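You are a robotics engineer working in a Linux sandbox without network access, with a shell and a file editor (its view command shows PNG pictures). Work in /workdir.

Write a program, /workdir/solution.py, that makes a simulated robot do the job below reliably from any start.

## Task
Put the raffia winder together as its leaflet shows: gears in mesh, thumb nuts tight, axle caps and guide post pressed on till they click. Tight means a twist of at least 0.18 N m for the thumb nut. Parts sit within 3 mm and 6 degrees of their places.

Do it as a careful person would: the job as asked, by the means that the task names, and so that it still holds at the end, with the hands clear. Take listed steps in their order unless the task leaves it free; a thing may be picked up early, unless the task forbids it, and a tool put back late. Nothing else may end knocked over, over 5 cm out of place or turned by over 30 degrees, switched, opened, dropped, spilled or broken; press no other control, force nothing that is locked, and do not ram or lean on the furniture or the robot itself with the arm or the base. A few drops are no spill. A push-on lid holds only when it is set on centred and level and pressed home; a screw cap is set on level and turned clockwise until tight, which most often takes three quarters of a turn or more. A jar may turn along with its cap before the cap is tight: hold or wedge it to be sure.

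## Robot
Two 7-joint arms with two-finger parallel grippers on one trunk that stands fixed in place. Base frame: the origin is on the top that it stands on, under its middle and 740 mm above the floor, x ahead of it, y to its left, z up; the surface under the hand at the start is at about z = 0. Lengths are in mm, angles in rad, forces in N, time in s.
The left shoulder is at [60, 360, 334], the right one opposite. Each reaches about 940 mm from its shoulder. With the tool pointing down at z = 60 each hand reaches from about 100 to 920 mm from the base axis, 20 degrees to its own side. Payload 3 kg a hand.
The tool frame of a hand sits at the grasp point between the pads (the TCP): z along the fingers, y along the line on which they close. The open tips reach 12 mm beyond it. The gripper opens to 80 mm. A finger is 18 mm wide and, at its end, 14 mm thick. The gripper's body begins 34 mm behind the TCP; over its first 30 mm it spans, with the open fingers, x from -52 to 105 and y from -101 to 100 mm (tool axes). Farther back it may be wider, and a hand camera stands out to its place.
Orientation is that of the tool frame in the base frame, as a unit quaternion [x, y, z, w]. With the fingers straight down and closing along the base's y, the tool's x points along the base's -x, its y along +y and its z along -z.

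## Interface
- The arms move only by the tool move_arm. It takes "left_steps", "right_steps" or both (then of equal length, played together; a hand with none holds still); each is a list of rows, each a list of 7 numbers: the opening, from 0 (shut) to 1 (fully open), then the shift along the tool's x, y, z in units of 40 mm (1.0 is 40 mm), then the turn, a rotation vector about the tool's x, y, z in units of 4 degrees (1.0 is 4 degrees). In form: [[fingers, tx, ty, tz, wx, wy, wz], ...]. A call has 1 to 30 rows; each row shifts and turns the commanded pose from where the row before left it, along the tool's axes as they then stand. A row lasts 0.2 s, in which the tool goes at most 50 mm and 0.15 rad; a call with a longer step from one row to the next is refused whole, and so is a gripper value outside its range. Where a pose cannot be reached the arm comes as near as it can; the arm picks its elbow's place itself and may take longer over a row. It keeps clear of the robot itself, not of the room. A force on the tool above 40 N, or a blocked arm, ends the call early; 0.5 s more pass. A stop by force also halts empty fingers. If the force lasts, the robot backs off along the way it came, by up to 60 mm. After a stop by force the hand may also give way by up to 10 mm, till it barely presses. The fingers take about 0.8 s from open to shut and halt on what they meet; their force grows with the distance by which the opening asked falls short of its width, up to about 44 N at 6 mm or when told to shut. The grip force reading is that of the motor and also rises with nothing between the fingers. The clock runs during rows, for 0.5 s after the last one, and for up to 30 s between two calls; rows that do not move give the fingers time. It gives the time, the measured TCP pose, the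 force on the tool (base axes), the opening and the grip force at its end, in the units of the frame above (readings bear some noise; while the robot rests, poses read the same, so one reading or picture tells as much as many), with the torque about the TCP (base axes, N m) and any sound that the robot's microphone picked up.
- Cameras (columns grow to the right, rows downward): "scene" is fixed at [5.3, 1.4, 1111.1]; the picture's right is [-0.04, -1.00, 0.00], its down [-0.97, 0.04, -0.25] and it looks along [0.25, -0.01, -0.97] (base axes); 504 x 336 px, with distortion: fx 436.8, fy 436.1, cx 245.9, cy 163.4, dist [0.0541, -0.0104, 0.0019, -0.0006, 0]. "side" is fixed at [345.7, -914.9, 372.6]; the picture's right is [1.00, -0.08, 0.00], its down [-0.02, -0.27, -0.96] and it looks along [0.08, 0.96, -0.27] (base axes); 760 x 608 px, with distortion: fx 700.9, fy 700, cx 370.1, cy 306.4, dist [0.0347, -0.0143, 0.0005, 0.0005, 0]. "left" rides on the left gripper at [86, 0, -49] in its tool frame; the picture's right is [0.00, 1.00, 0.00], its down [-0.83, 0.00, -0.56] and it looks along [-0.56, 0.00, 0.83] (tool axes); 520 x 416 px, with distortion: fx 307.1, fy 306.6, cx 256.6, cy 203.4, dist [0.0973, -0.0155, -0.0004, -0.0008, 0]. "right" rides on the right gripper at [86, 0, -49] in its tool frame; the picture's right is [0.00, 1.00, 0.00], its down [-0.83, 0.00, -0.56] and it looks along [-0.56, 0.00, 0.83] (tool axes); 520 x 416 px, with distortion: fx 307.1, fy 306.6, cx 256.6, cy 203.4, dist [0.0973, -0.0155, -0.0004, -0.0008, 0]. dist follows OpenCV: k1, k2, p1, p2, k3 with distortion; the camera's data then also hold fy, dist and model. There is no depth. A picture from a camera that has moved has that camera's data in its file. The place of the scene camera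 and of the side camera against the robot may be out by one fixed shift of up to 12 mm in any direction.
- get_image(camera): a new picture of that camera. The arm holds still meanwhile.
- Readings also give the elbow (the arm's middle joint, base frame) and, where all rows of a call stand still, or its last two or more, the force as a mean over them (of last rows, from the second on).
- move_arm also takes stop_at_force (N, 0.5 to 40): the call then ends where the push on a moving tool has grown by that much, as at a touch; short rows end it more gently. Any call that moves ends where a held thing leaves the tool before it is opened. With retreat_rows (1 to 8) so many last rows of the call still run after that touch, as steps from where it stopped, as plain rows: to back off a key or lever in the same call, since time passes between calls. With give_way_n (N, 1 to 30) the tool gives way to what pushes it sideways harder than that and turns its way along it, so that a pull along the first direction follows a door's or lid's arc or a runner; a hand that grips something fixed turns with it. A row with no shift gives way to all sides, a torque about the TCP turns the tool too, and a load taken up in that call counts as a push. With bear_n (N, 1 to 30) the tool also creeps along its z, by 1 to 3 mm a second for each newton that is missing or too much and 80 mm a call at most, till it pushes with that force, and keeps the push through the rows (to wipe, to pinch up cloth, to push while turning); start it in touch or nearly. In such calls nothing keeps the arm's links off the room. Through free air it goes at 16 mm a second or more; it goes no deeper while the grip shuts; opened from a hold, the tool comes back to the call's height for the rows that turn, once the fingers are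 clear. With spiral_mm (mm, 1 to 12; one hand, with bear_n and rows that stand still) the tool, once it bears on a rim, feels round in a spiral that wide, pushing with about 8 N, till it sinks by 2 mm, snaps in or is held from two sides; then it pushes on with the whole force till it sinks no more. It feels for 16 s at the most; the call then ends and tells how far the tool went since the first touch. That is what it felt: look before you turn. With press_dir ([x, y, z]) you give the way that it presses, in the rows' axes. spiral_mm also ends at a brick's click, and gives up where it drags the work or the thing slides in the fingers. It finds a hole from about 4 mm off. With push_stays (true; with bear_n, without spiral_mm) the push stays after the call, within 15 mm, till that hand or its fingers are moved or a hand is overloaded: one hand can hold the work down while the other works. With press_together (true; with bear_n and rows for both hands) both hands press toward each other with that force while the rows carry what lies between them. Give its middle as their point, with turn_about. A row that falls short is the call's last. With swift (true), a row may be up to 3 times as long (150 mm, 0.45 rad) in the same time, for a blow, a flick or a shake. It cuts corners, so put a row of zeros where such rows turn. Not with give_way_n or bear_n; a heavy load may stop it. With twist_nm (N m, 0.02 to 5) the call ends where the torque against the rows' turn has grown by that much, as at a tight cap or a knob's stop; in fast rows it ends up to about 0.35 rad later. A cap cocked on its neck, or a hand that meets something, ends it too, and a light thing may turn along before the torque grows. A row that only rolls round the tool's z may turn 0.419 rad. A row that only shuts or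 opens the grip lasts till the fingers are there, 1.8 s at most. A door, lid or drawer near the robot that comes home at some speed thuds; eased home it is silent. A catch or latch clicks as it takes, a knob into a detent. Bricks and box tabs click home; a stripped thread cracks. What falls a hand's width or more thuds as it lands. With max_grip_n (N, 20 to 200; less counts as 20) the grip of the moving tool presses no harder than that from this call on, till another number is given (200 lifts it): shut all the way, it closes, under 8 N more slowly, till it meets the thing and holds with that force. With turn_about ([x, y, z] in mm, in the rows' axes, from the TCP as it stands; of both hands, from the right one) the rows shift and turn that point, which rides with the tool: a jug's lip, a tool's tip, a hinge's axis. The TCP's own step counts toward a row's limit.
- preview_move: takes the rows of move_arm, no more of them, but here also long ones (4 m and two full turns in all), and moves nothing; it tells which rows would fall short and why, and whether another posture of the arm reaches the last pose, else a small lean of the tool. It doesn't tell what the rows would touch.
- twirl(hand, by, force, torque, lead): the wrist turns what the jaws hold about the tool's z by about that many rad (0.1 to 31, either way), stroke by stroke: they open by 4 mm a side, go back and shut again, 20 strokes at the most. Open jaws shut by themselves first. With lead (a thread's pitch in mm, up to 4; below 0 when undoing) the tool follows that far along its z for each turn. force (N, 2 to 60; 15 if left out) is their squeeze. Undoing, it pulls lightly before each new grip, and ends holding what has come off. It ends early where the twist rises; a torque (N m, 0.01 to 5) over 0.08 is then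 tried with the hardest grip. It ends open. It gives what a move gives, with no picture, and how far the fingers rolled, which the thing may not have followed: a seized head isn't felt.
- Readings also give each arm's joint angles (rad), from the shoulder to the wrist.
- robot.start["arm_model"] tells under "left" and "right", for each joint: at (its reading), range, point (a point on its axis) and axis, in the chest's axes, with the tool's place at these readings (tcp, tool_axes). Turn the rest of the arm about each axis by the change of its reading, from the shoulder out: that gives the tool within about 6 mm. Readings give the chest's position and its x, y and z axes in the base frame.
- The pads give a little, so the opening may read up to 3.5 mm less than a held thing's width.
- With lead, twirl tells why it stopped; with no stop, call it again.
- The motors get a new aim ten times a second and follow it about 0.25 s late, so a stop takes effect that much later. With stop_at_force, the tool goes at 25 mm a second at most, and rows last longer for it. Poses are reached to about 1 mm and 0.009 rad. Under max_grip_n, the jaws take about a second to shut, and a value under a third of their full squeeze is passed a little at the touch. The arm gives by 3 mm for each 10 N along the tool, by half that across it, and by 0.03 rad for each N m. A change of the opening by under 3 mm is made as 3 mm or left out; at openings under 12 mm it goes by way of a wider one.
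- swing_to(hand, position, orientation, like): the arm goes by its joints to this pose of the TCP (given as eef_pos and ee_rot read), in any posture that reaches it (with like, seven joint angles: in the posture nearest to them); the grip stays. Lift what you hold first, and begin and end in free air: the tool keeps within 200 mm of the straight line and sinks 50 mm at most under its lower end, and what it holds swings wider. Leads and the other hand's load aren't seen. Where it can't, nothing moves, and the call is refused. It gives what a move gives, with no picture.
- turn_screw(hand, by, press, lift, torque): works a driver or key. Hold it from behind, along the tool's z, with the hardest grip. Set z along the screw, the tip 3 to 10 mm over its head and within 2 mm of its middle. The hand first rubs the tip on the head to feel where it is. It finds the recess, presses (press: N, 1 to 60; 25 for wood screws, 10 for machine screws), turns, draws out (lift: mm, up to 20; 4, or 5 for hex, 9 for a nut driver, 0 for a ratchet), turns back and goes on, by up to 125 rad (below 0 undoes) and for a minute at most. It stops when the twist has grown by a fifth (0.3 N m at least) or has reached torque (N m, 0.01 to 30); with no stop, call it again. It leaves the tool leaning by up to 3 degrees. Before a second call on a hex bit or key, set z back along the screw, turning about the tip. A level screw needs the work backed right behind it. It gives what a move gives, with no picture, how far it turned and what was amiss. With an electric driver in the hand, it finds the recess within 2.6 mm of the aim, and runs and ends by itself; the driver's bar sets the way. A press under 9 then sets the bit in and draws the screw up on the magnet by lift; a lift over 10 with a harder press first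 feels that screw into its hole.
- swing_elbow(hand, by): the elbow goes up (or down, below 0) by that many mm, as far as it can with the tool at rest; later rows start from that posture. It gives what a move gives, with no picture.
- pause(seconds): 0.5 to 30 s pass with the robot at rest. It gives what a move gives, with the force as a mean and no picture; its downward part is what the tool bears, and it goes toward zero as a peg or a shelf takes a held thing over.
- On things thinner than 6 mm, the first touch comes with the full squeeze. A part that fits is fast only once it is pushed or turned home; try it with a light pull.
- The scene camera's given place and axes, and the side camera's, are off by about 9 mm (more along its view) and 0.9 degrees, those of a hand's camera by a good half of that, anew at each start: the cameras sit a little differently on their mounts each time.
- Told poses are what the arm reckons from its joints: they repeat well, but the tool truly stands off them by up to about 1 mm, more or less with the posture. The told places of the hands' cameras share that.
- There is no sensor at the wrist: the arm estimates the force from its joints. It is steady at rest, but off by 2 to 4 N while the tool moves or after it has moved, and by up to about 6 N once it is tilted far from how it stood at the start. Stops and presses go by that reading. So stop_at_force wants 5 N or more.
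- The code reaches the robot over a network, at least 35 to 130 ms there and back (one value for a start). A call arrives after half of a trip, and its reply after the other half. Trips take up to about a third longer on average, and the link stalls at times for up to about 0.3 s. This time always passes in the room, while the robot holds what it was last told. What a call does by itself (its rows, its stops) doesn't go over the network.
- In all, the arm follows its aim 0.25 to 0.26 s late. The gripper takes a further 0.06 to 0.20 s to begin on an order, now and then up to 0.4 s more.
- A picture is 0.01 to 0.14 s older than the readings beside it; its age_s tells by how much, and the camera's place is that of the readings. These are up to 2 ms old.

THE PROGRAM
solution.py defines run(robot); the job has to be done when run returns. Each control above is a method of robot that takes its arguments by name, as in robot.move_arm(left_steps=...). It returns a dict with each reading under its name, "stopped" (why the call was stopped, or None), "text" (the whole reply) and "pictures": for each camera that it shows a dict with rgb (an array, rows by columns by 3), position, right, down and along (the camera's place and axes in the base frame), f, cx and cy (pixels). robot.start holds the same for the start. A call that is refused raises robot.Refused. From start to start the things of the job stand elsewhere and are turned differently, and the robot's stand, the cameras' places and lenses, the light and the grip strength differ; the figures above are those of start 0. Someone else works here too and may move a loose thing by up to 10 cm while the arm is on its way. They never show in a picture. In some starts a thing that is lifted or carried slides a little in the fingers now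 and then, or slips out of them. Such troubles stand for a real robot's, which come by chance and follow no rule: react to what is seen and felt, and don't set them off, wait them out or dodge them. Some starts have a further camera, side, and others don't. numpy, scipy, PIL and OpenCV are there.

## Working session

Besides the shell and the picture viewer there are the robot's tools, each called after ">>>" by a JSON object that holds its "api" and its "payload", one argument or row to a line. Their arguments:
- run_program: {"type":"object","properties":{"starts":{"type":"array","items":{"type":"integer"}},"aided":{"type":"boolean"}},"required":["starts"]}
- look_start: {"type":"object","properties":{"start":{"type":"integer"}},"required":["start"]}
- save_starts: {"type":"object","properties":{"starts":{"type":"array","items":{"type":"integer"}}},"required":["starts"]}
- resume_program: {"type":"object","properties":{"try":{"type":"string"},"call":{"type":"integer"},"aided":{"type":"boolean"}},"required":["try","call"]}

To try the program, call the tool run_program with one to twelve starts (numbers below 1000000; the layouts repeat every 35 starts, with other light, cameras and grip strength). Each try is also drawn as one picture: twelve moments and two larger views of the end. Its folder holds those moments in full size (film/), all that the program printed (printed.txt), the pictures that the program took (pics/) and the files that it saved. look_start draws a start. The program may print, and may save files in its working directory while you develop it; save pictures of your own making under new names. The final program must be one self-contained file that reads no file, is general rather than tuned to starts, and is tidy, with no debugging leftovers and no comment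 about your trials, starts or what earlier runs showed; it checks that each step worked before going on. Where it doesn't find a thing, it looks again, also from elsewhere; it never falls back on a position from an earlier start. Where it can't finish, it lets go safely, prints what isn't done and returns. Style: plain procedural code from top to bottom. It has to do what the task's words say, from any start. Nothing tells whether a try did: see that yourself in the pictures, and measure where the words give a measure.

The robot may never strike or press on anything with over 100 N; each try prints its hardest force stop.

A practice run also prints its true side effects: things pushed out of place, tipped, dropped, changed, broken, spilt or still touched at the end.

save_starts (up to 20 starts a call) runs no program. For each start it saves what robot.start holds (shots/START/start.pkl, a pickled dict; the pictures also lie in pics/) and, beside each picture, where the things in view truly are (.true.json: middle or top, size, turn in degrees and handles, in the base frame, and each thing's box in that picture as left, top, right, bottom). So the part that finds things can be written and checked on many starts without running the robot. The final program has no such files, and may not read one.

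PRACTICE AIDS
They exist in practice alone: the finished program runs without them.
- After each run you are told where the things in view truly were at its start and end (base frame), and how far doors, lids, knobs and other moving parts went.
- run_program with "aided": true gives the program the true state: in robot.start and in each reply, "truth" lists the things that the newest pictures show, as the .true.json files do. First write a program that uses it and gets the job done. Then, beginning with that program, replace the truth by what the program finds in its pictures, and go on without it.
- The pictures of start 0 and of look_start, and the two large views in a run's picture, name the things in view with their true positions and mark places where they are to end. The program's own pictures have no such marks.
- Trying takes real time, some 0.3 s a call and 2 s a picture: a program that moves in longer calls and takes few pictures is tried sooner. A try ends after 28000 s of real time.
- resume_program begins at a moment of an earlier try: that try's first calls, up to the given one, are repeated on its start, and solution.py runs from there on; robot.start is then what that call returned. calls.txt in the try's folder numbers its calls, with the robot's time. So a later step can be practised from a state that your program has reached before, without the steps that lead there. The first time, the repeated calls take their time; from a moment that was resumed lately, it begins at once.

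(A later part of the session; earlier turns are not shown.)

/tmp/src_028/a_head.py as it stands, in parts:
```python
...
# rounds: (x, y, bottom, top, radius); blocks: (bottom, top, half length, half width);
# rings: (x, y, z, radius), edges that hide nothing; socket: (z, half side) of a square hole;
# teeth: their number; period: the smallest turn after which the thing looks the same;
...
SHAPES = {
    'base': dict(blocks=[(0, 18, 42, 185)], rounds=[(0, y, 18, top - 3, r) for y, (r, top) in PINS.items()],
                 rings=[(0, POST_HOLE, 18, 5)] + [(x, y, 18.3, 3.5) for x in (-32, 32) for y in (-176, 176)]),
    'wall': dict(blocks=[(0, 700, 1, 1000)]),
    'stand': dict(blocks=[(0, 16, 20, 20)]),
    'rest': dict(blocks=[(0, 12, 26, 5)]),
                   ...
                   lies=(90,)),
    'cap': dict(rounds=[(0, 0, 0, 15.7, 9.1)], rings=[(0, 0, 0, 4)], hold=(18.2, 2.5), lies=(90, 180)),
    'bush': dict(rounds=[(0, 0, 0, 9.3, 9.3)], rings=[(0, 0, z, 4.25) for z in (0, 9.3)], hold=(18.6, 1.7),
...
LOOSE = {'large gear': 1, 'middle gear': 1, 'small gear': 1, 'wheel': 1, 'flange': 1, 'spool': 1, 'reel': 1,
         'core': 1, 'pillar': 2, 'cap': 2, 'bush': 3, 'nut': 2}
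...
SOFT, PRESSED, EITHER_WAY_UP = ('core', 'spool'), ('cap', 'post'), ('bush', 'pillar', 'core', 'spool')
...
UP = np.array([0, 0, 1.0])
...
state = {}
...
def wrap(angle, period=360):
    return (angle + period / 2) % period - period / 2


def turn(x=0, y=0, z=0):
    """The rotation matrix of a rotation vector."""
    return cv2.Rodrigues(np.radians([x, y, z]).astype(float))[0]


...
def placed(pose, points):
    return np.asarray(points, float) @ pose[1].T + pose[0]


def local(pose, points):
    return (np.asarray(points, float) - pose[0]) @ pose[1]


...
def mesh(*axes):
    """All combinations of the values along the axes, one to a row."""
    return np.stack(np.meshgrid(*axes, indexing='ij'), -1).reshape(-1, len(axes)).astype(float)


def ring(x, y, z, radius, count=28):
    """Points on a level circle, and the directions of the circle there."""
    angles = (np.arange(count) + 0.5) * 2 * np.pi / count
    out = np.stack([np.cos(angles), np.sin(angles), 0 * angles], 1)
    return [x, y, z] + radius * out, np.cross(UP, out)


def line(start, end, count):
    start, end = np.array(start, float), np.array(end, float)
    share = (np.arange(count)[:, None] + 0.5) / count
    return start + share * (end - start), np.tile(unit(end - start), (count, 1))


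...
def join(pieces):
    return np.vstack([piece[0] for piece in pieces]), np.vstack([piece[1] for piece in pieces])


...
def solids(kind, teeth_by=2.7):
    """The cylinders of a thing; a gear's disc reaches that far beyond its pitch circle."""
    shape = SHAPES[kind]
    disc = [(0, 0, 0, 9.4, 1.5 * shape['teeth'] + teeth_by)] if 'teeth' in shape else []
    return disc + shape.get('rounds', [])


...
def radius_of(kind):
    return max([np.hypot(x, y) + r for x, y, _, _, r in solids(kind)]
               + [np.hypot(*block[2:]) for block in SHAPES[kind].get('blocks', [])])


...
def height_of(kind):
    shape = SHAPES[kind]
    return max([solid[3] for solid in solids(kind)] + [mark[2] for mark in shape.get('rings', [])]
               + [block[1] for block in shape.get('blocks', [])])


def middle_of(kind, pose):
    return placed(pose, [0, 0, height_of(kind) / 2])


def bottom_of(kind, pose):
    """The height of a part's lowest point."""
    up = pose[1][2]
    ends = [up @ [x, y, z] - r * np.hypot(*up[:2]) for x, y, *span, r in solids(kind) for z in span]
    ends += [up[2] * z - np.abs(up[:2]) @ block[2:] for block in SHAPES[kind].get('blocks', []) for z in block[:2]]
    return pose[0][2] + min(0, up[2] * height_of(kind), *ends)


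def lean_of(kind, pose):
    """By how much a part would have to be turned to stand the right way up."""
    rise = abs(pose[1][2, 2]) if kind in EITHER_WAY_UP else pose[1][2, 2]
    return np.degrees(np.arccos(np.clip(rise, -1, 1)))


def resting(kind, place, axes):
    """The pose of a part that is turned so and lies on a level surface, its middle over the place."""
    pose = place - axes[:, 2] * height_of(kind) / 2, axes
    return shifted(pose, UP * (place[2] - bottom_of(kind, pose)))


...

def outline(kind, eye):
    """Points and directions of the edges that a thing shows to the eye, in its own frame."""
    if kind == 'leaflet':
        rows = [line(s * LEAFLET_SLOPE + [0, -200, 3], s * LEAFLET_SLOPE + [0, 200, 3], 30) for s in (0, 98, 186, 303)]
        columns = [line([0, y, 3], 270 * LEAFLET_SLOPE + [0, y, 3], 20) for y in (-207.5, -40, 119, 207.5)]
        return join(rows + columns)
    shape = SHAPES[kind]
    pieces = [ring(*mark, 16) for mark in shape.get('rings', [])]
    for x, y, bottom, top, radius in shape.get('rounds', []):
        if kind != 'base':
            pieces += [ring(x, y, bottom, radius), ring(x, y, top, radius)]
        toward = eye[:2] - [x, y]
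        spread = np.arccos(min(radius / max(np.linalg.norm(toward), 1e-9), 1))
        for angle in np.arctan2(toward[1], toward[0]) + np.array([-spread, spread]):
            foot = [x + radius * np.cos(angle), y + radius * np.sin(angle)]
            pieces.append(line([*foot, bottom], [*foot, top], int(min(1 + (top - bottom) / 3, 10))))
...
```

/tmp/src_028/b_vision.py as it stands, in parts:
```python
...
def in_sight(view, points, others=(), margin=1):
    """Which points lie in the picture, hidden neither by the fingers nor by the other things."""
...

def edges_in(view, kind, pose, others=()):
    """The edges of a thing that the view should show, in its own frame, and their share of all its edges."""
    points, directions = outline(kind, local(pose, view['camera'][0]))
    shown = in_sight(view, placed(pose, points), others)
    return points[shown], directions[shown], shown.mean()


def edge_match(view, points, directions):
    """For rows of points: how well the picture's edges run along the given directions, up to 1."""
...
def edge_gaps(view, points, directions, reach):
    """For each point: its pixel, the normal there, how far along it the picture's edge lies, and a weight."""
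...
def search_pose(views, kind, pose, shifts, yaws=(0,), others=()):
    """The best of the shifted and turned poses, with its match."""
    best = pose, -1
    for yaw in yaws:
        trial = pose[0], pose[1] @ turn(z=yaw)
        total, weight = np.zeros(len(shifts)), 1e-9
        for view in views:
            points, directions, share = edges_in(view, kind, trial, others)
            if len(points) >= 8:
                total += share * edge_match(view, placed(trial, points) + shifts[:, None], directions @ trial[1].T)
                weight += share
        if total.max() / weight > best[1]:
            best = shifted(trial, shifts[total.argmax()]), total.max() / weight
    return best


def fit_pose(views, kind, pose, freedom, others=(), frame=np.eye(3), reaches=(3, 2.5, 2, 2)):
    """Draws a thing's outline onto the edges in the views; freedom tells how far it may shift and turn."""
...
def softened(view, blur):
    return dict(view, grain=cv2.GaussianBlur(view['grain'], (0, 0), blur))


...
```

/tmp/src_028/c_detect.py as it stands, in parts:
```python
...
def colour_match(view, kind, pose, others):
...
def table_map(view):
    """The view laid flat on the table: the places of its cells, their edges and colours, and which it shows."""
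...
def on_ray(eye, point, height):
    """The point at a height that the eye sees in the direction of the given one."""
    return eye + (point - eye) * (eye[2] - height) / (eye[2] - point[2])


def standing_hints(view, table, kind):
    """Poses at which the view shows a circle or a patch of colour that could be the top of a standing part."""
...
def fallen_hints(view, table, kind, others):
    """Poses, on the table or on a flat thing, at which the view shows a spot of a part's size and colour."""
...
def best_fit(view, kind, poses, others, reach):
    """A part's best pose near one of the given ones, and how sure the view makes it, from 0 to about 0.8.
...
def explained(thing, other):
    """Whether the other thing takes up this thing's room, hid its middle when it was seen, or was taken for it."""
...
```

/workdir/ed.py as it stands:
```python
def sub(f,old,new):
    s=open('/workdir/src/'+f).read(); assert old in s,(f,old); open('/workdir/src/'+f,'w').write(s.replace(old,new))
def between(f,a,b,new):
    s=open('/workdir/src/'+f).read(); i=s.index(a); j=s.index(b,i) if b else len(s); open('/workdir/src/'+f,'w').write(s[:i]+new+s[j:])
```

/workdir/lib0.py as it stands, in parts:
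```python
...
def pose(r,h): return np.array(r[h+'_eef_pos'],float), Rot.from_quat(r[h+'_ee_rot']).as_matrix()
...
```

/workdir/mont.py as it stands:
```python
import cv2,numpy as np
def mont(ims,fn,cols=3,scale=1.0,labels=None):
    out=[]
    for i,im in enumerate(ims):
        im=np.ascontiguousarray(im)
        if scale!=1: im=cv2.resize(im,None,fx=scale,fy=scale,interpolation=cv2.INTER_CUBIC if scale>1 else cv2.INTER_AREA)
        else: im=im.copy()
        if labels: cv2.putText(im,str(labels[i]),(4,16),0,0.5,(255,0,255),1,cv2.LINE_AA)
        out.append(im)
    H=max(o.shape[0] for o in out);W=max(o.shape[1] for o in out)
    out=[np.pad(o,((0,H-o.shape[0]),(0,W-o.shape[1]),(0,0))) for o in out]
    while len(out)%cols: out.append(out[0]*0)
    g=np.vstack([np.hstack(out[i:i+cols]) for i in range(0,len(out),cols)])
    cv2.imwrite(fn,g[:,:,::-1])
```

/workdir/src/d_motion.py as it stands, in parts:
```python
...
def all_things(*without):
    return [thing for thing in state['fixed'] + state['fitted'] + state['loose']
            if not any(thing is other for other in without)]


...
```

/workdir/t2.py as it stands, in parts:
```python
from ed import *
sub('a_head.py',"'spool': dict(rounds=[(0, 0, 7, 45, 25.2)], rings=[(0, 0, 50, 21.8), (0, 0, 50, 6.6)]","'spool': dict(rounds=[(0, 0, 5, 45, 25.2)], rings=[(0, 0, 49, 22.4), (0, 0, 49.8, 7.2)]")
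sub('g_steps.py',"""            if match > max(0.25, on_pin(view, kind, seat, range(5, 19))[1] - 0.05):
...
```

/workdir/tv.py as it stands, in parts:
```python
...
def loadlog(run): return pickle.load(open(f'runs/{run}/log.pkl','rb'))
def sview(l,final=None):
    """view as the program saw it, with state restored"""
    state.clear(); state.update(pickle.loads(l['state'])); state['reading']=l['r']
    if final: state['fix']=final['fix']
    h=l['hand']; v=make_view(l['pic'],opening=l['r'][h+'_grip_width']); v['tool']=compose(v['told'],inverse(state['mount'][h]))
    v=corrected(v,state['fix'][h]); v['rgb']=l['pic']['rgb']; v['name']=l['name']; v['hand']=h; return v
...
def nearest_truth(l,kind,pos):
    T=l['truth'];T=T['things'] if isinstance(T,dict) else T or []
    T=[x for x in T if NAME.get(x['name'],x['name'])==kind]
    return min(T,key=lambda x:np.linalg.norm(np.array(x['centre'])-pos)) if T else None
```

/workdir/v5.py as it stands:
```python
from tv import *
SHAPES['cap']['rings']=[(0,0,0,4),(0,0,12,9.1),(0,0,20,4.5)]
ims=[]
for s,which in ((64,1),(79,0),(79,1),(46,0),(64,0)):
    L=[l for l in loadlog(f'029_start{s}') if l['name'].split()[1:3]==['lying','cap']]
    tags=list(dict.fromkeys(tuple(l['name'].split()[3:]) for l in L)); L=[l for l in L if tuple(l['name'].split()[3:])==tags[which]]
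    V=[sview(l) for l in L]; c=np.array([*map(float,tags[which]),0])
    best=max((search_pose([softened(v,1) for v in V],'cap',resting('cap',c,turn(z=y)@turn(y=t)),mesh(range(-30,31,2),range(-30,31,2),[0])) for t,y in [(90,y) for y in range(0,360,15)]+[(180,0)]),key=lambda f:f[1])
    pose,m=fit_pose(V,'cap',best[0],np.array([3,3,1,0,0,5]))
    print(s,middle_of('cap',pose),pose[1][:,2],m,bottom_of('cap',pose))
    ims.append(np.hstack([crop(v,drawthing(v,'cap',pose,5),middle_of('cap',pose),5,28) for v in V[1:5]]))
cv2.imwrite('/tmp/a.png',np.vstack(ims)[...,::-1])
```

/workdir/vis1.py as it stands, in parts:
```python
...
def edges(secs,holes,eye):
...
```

View /tmp/a.png

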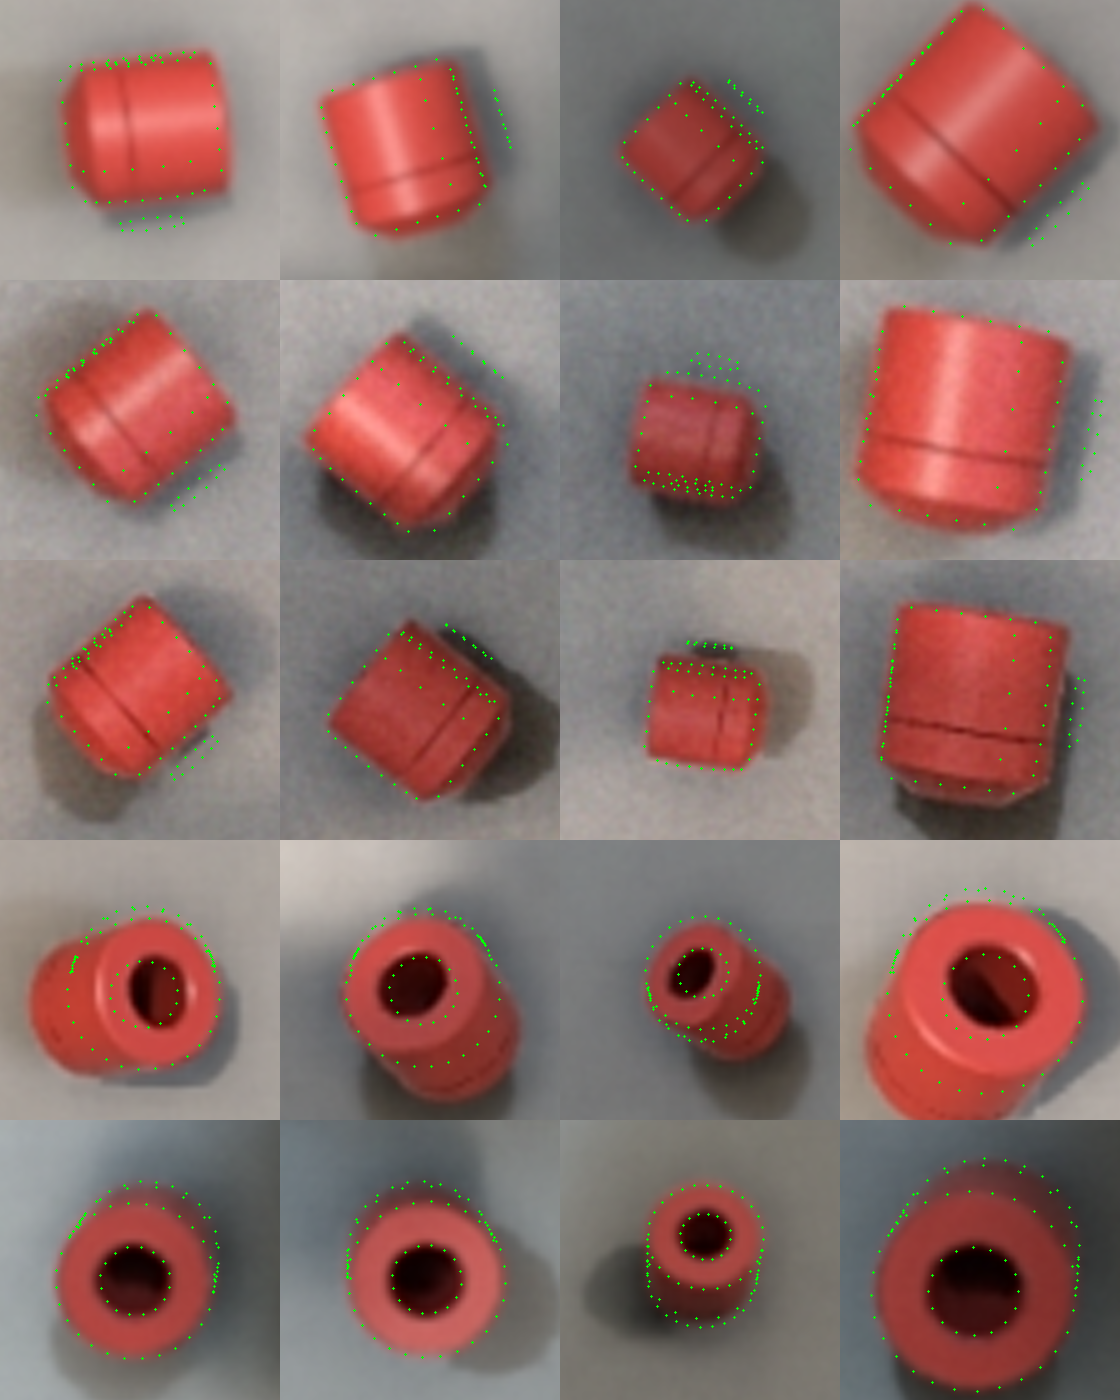

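```bash
cd /workdir; export OMP_NUM_THREADS=1 OPENBLAS_NUM_THREADS=1; python - <<'E'
from ed import *
sub('a_head.py',"""    'cap': dict(rounds=[(0, 0, 0, 15.7, 9.1)], rings=[(0, 0, 0, 4)], hold=(18.2, 2.5), lies=(90, 180)),""",
"""    'cap': dict(rounds=[(0, 0, 0, 15.7, 9.1)], rings=[(0, 0, 0, 4)], sideways=[(0, 0, 12, 9.1), (0, 0, 19.6, 4.5)],
                hold=(18.2, 2.5), lies=(90, 145, 180)),""")
sub('a_head.py',"""# rings: (x, y, z, radius), edges that hide nothing; socket: (z, half side) of a square hole;""",
"""# rings: (x, y, z, radius), edges that hide nothing; sideways: rings that show only when the part lies;
# socket: (z, half side) of a square hole;""")
sub('a_head.py',"""[mark[2] for mark in shape.get('rings', [])]
               + [block""","""[mark[2] for mark in shape.get('rings', []) + shape.get('sideways', [])]
               + [block""")
sub('a_head.py',"""def outline(kind, eye):
    \"\"\"Points and directions of the edges that a thing shows to the eye, in its own frame.\"\"\"""","""def stripes(kind, eye):
    \"\"\"Points on the round sides that face the eye. The shading there runs along the axis.\"\"\"
    _, _, bottom, top, radius = solids(kind)[0]
    angles = np.arctan2(eye[1], eye[0]) + np.linspace(-0.9, 0.9, 9)
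    feet = radius * np.stack([np.cos(angles), np.sin(angles), 0 * angles], 1)
    return join([line(foot + (bottom + 1.5) * UP, foot + (top - 1.5) * UP, 3) for foot in feet])


def outline(kind, eye, lying=False):
    \"\"\"Points and directions of the edges that a thing shows to the eye, in its own frame.\"\"\"""")
sub('a_head.py',"""    pieces = [ring(*mark, 16) for mark in shape.get('rings', [])]""","""    pieces = [ring(*mark, 16) for mark in shape.get('rings', []) + shape.get('sideways', []) * lying]""")
sub('b_vision.py',"""def edges_in(view, kind, pose, others=()):
    \"\"\"The edges of a thing that the view should show, in its own frame, and their share of all its edges.\"\"\"
    points, directions = outline(kind, local(pose, view['camera'][0]))
""","""def edges_in(view, kind, pose, others=(), shading=False):
    \"\"\"The edges of a thing that the view should show, in its own frame, and their share of all its edges.\"\"\"
    eye, lying = local(pose, view['camera'][0]), bool(kind in LOOSE and abs(pose[1][2, 2]) < 0.95)
    points, directions = outline(kind, eye, lying)
    if shading and lying and np.hypot(*eye[:2]) > 0.6 * abs(eye[2]):
        points, directions = join([(points, directions), stripes(kind, eye)])
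""")
sub('b_vision.py',"""            points, directions, share = edges_in(view, kind, trial, others)
""","""            points, directions, share = edges_in(view, kind, trial, others, shading=True)
""")
E
sed -i "/^SHAPES\['cap'\]/d; s/\[(180,0)\]/[(180,0)]+[(t,y) for t in (135,140,145,150) for y in range(0,360,20) if s==46]/" v5.py; python v5.py
```

```text
64 [ 498.6  -442.61    9.43] [ 0.72 -0.7   0.  ] 0.6052408734865455 0.33154182780246444
79 [ 281.33 -360.67    8.73] [ 1.   -0.02 -0.  ] 0.5576403149851415 -0.3699096115029086
79 [185.12  82.58   6.42] [ 0.44 -0.9   0.  ] 0.523691448941065 -2.6817967944012757
46 [ 272.1  -360.49   11.23] [ 0.47 -0.16 -0.87] 0.7209764024120463 1.5663883199295583
64 [139.31 117.24  10.31] [ 0. -0. -1.] 0.8121098909340554 0.5120763160471249
```

View /tmp/a.png

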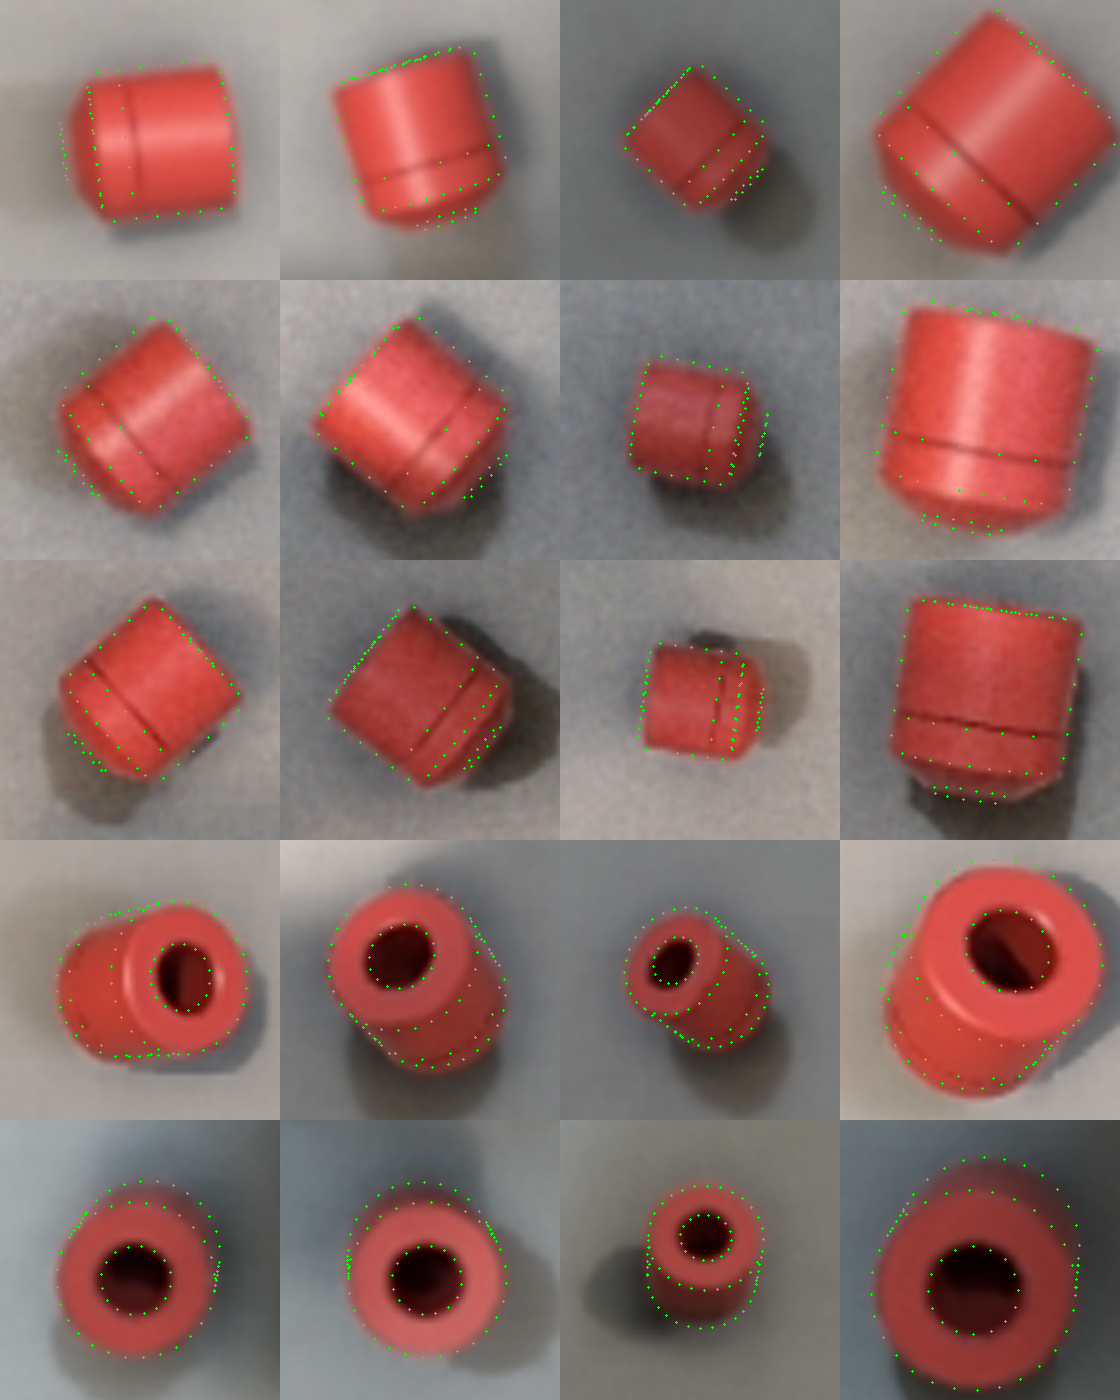

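```bash
cd /workdir; export OMP_NUM_THREADS=1 OPENBLAS_NUM_THREADS=1; python - <<'E'
from ed import *
sub('a_head.py',"(0, 0, 19.6, 4.5)","(0, 0, 19, 4.5)")
sub('a_head.py',"lies=(90, 145, 180)","lies=(90, 150, 180)")
E
cat > ds1.py <<'E'
# labels for the lying parts (multi-view fits) and all candidates with features
from tv import *
def feats(v,kind,pose,others):
    P,D,share=edges_in(v,kind,pose,others)
    if len(P)<8: return None
    m=edge_match(v,placed(pose,P)[None],D@pose[1].T)[0]
    _,_,g,w=edge_gaps(v,placed(pose,P),D@pose[1].T,2)
    S,E=stripes(kind,local(pose,v['camera'][0]))
    s=edge_match(v,placed(pose,S)[None],E@pose[1].T)[0]
    full=search_pose([v],kind,pose,np.zeros((1,3)),others=others)[1]
    far=search_pose([v],kind,pose,ring(0,0,0,max(height_of(kind),1.5*radius_of(kind)),120)[0],others=others)[1]
    return dict(m=m,crisp=w.mean()/4,s=s,full=full,far=far,colour=colour_match(v,kind,pose,others),share=share,n=len(P))
out=[]
for s in map(int,sys.argv[1:]):
    LL=[l for l in loadlog(f'029_start{s}') if l['name'].split()[1:2]==['lying']]
    for tag in dict.fromkeys(tuple(l['name'].split()[2:]) for l in LL):
        L=[l for l in LL if tuple(l['name'].split()[2:])==tag]; kind=tag[0]
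        V=[sview(l) for l in L]; c=np.array([float(tag[1]),float(tag[2]),0]); R=44
        x=nearest_truth(L[1],kind,c)
        if x and np.linalg.norm(c-x['centre'])<70: c=np.array(x['centre'])*[1,1,0]; R=4
        best=max((search_pose([softened(v,1) for v in V],kind,resting(kind,c,turn(z=y)@turn(y=t)),mesh(range(-R,R+1,2),range(-R,R+1,2),[0])) for t in (0,*SHAPES[kind]['lies']) if R>4 or abs(wrap(t-x['tilt'],180 if kind in EITHER_WAY_UP else 360))<30 for y in (range(0,360,15) if t%180 else [0])),key=lambda f:f[1])
        true,m=fit_pose(V,kind,best[0],np.array([3,3,.5,0,0,5]))
        print(s,kind,middle_of(kind,true),true[1][:,2],round(m,2),flush=True)
        for l in L:
            v=sview(l); state['fallen']={kind}; state['fixed']=[f for f in state['fixed'] if f['kind']!='core']
            others=all_things(*[p for p in state['loose'] if p['kind']==kind]); table=table_map(v)
            H=standing_hints(v,table,kind)+list(fallen_hints(v,table,kind,others))
            H=[h for h in H if colour_match(v,kind,h,others)>0.25 and not any(explained(dict(kind=kind,pose=h,eye=v['camera'][0]),o) for o in others)][:24]
            C=[]
            for i,h in enumerate(H):
                level=bottom_of(kind,h); A=[]
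                for tilt in (0,*SHAPES[kind]['lies']):
                    height=middle_of(kind,resting(kind,level*UP,turn(y=tilt)))[2]
                    place=np.append(on_ray(v['camera'][0],middle_of(kind,h),height)[:2],level)
                    pose,_=best_fit(v,kind,[resting(kind,place,turn(z=y)@turn(y=tilt)) for y in (range(0,360,10) if tilt%180 else [0])],others,3+radius_of(kind)/3)
                    f=feats(v,kind,pose,others)
                    if f: A.append(dict(f,pose=pose,tilt=tilt))
                C.append(A)
            known=[middle_of(kind,p['pose']) for p in state['loose'] if p['kind']==kind]+[np.array([*f['pose'][0][:2],10]) for f in pickle.loads(l['state'])['fixed'] if f['kind']=='core'][:-1]
            out.append(dict(s=s,name=l['name'],kind=kind,true=true,C=C,eye=v['camera'][0],known=known,seen=in_sight(v,middle_of(kind,true)[None],others)[0]))
pickle.dump(out,open(f'ds_{sys.argv[1]}.pkl','wb'))
E
(python ds1.py 39 46 > /tmp/d0.txt 2>&1 & python ds1.py 64 79 > /tmp/d1.txt 2>&1; wait); cat /tmp/d0.txt /tmp/d1.txt
```

```text
39 nut [ 383.66 -506.41   13.57] [-0.97  0.25  0.  ] 0.38
39 cap [ 519.1  -443.25   11.73] [ 0. -0.  1.] 0.66
39 pillar [ 199.81 -500.4     8.25] [-0.76  0.65  0.  ] 0.53
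39 bush [126.08 164.49  10.1 ] [-0.68  0.73  0.  ] 0.61
39 nut [ 385.28 -399.25   13.1 ] [-0.96 -0.27  0.  ] 0.51
46 nut [ 320.43 -499.6    15.23] [ 0.86 -0.5   0.  ] 0.5
46 cap [ 272.03 -360.48   10.81] [ 0.47 -0.18 -0.87] 0.72
46 pillar [ 202.25 -476.44    9.32] [ 0.88 -0.48  0.  ] 0.41
46 bush [137.23 109.73   3.35] [0. 0. 1.] 0.84
46 nut [ 499.29 -525.58    7.95] [ 0.  0. -1.] 0.65
46 cap [ 586.77 -433.61    8.88] [ 0. -0.  1.] 0.6
64 nut [ 220.42 -500.05   13.32] [ 0.7  -0.71  0.  ] 0.5
64 cap [139.34 117.21  10.39] [ 0. -0. -1.] 0.81
64 pillar [200.37 493.24   9.39] [-0.53 -0.85  0.  ] 0.64
64 bush [ 241.82 -296.94    9.17] [ 0.96  0.28 -0.  ] 0.58
64 nut [ 446.86 -293.39   13.61] [-0.96  0.27 -0.  ] 0.28
64 cap [ 497.86 -441.29    9.32] [-0.  0.  1.] 0.63
79 nut [ 217.97 -503.43   13.35] [ 0.7  -0.71 -0.  ] 0.48
79 cap [ 281.2  -360.75    9.84] [ 1.   -0.02  0.  ] 0.57
79 pillar [263.65 307.75   8.49] [ 0.97 -0.24 -0.  ] 0.47
79 bush [261.5  460.14   8.14] [ 0.87  0.49 -0.  ] 0.63
79 nut [179.55 -20.45  15.6 ] [ 0.51 -0.86  0.  ] 0.46
79 cap [184.55  83.98   8.47] [-0. -0.  1.] 0.61
```

```bash
cd /workdir; export OMP_NUM_THREADS=1 OPENBLAS_NUM_THREADS=1; cat > ds2.py <<'E'
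from tv import *
D=pickle.load(open('ds_39.pkl','rb'))+pickle.load(open('ds_64.pkl','rb'))
for s in (39,46,64,79):
    LL=loadlog(f'029_start{s}')
    for tag in dict.fromkeys(tuple(d['name'].split()[2:]) for d in D if d['s']==s):
        G=[d for d in D if d['s']==s and tuple(d['name'].split()[2:])==tag]
        if tag[0]=='cap' and G[0]['true'][1][2,2]>0.9:
            V=[sview(l) for l in LL if tuple(l['name'].split()[2:])==tag]; c=middle_of('cap',G[0]['true'])*[1,1,0]
            best=max((search_pose(V,'cap',resting('cap',c,turn(z=y)@turn(y=90)),mesh(range(-6,7),range(-6,7),[0])) for y in range(0,360,10)),key=lambda f:f[1])
            true,m=fit_pose(V,'cap',best[0],np.array([3,3,.5,0,0,5])); print(s,middle_of('cap',true),true[1][:,2],m)
            for d in G: d['true']=true
        if s==64 and tag[0]=='nut' and tag[1]=='449':
            print([nearest_truth(l,'nut',[449,-303,10])['centre'] for l in LL if tuple(l['name'].split()[2:])==tag])
            for d in G: d['skip']=1
D=[d for d in D if 'skip' not in d]
pickle.dump(D,open('ds.pkl','wb'))
for d in D[::4]:
    k=d['kind']; c=middle_of(k,d['true']); lean=lean_of(k,d['true'])
    A=[a for A in d['C'] for a in A if np.linalg.norm(middle_of(k,a['pose'])-c)<8]
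    best={}
    for a in A:
        if a['tilt'] not in best or a['full']>best[a['tilt']]['full']: best[a['tilt']]=a
    print(d['s'],k,round(lean),'d%.0f'%np.linalg.norm(d['eye']-c),' | '.join(f"{t}: m{a['m']:.2f} c{a['crisp']:.2f} s{a['s']:.2f} n{a['n']}"+(f" a{np.degrees(np.arccos(np.clip(a['pose'][1][:,2]@d['true'][1][:,2],-1,1))):.0f}" if t%180 else '') for t,a in best.items()))
E
python ds2.py
```

```text
39 [ 518.19 -442.88    9.57] [-0.81  0.59  0.  ] 0.5496270072603396
46 [ 585.19 -431.55    8.89] [-0.77  0.64  0.  ] 0.5322090728642392
[[443.0, -292.0, 13.0], [443.0, -292.0, 13.0], [443.0, -292.0, 13.0], [443.0, -292.0, 13.0], [483.0, -335.0, 7.0]]
64 [ 498.54 -442.39    9.73] [ 0.72 -0.7   0.  ] 0.6108932266646334
79 [185.16  82.89   7.99] [ 0.44 -0.9   0.  ] 0.5289306844188674
39 nut 90 d285 180: m0.30 c0.27 s-0.10 n117
39 nut 90 d144 90: m0.58 c0.61 s0.47 n72 a179 | 180: m0.19 c0.15 s0.18 n110
39 cap 90 d252 0: m0.64 c0.44 s-0.21 n55 | 90: m0.68 c0.51 s0.02 n63 a90 | 150: m0.54 c0.31 s-0.35 n80 a120 | 180: m0.50 c0.36 s-0.19 n71
39 pillar 90 d188 90: m0.38 c0.46 s0.16 n38 a0
39 bush 90 d189 0: m0.50 c0.38 s0.18 n65 | 90: m0.71 c0.67 s0.50 n50 a2
39 nut 90 d284 0: m0.35 c0.37 s-0.21 n65 | 90: m0.41 c0.58 s0.53 n73 a180 | 180: m0.44 c0.39 s-0.03 n117
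39 nut 90 d144 0: m0.20 c0.29 s0.14 n60 | 90: m0.54 c0.65 s0.51 n81 a180 | 180: m0.27 c0.20 s0.07 n110
46 nut 90 d246 90: m0.68 c0.59 s0.39 n85 a179
46 cap 150 d190 0: m0.70 c0.58 s0.10 n53 | 90: m0.53 c0.45 s0.14 n64 a89 | 150: m0.75 c0.56 s0.17 n80 a0 | 180: m0.66 c0.39 s0.09 n68
46 pillar 90 d191 90: m0.74 c0.77 s0.72 n39 a9
46 bush 0 d299 0: m0.88 c0.70 s-0.08 n67 | 90: m0.34 c0.38 s0.45 n49 a90
46 bush 0 d163 0: m0.87 c0.70 s-0.09 n65 | 90: m0.42 c0.46 s0.25 n45 a90
46 nut 180 d255 0: m0.63 c0.58 s-0.19 n66 | 90: m0.35 c0.38 s0.16 n75 a90 | 180: m0.54 c0.55 s-0.20 n116
46 cap 90 d198 0: m0.62 c0.38 s-0.11 n54 | 90: m0.64 c0.46 s0.03 n64 a91 | 150: m0.50 c0.29 s-0.07 n79 a120 | 180: m0.48 c0.31 s-0.09 n70
64 nut 90 d183 0: m0.48 c0.24 s0.21 n63 | 90: m0.45 c0.62 s0.53 n85 a1 | 180: m0.37 c0.27 s0.24 n114
64 cap 180 d288 0: m0.82 c0.76 s-0.23 n55 | 90: m0.56 c0.46 s0.19 n64 a90 | 150: m0.75 c0.56 s-0.15 n81 a30 | 180: m0.83 c0.74 s-0.21 n71
64 cap 180 d149 0: m0.83 c0.71 s-0.01 n54 | 90: m0.54 c0.37 s0.12 n65 a90 | 150: m0.82 c0.51 s-0.11 n78 a30 | 180: m0.83 c0.60 s0.01 n70
64 pillar 90 d247 90: m0.66 c0.62 s0.74 n57 a0 | 0: m0.18 c0.25 s-0.02 n78
64 bush 90 d187 0: m0.48 c0.42 s0.14 n65 | 90: m0.56 c0.53 s0.77 n50 a177
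64 cap 90 d187 0: m0.63 c0.46 s-0.09 n53 | 90: m0.63 c0.61 s0.59 n54 a0 | 150: m0.57 c0.28 s-0.59 n80 a90 | 180: m0.54 c0.36 s-0.05 n69
79 nut 90 d278 90: m0.43 c0.63 s0.57 n70 a0 | 180: m0.31 c0.31 s-0.12 n120
79 nut 90 d138 0: m0.34 c0.21 s-0.19 n48 | 90: m0.55 c0.58 s0.56 n82 a1
79 cap 90 d243 0: m0.57 c0.40 s-0.11 n54 | 90: m0.53 c0.60 s0.50 n54 a2 | 150: m0.47 c0.44 s0.05 n80 a119 | 180: m0.49 c0.44 s-0.11 n70
79 pillar 90 d199 90: m0.66 c0.42 s0.48 n43 a176 | 0: m-0.03 c0.20 s0.21 n68
79 bush 90 d199 0: m0.48 c0.46 s0.17 n65 | 90: m0.70 c0.70 s0.72 n50 a1
79 nut 90 d278 90: m0.49 c0.49 s0.54 n71 a180
79 nut 90 d138 90: m0.49 c0.48 s0.48 n57 a0
79 cap 90 d260 0: m0.59 c0.44 s-0.26 n53 | 90: m0.53 c0.64 s0.42 n54 a1 | 150: m0.51 c0.45 s-0.03 n81 a61 | 180: m0.50 c0.35 s-0.26 n69
```

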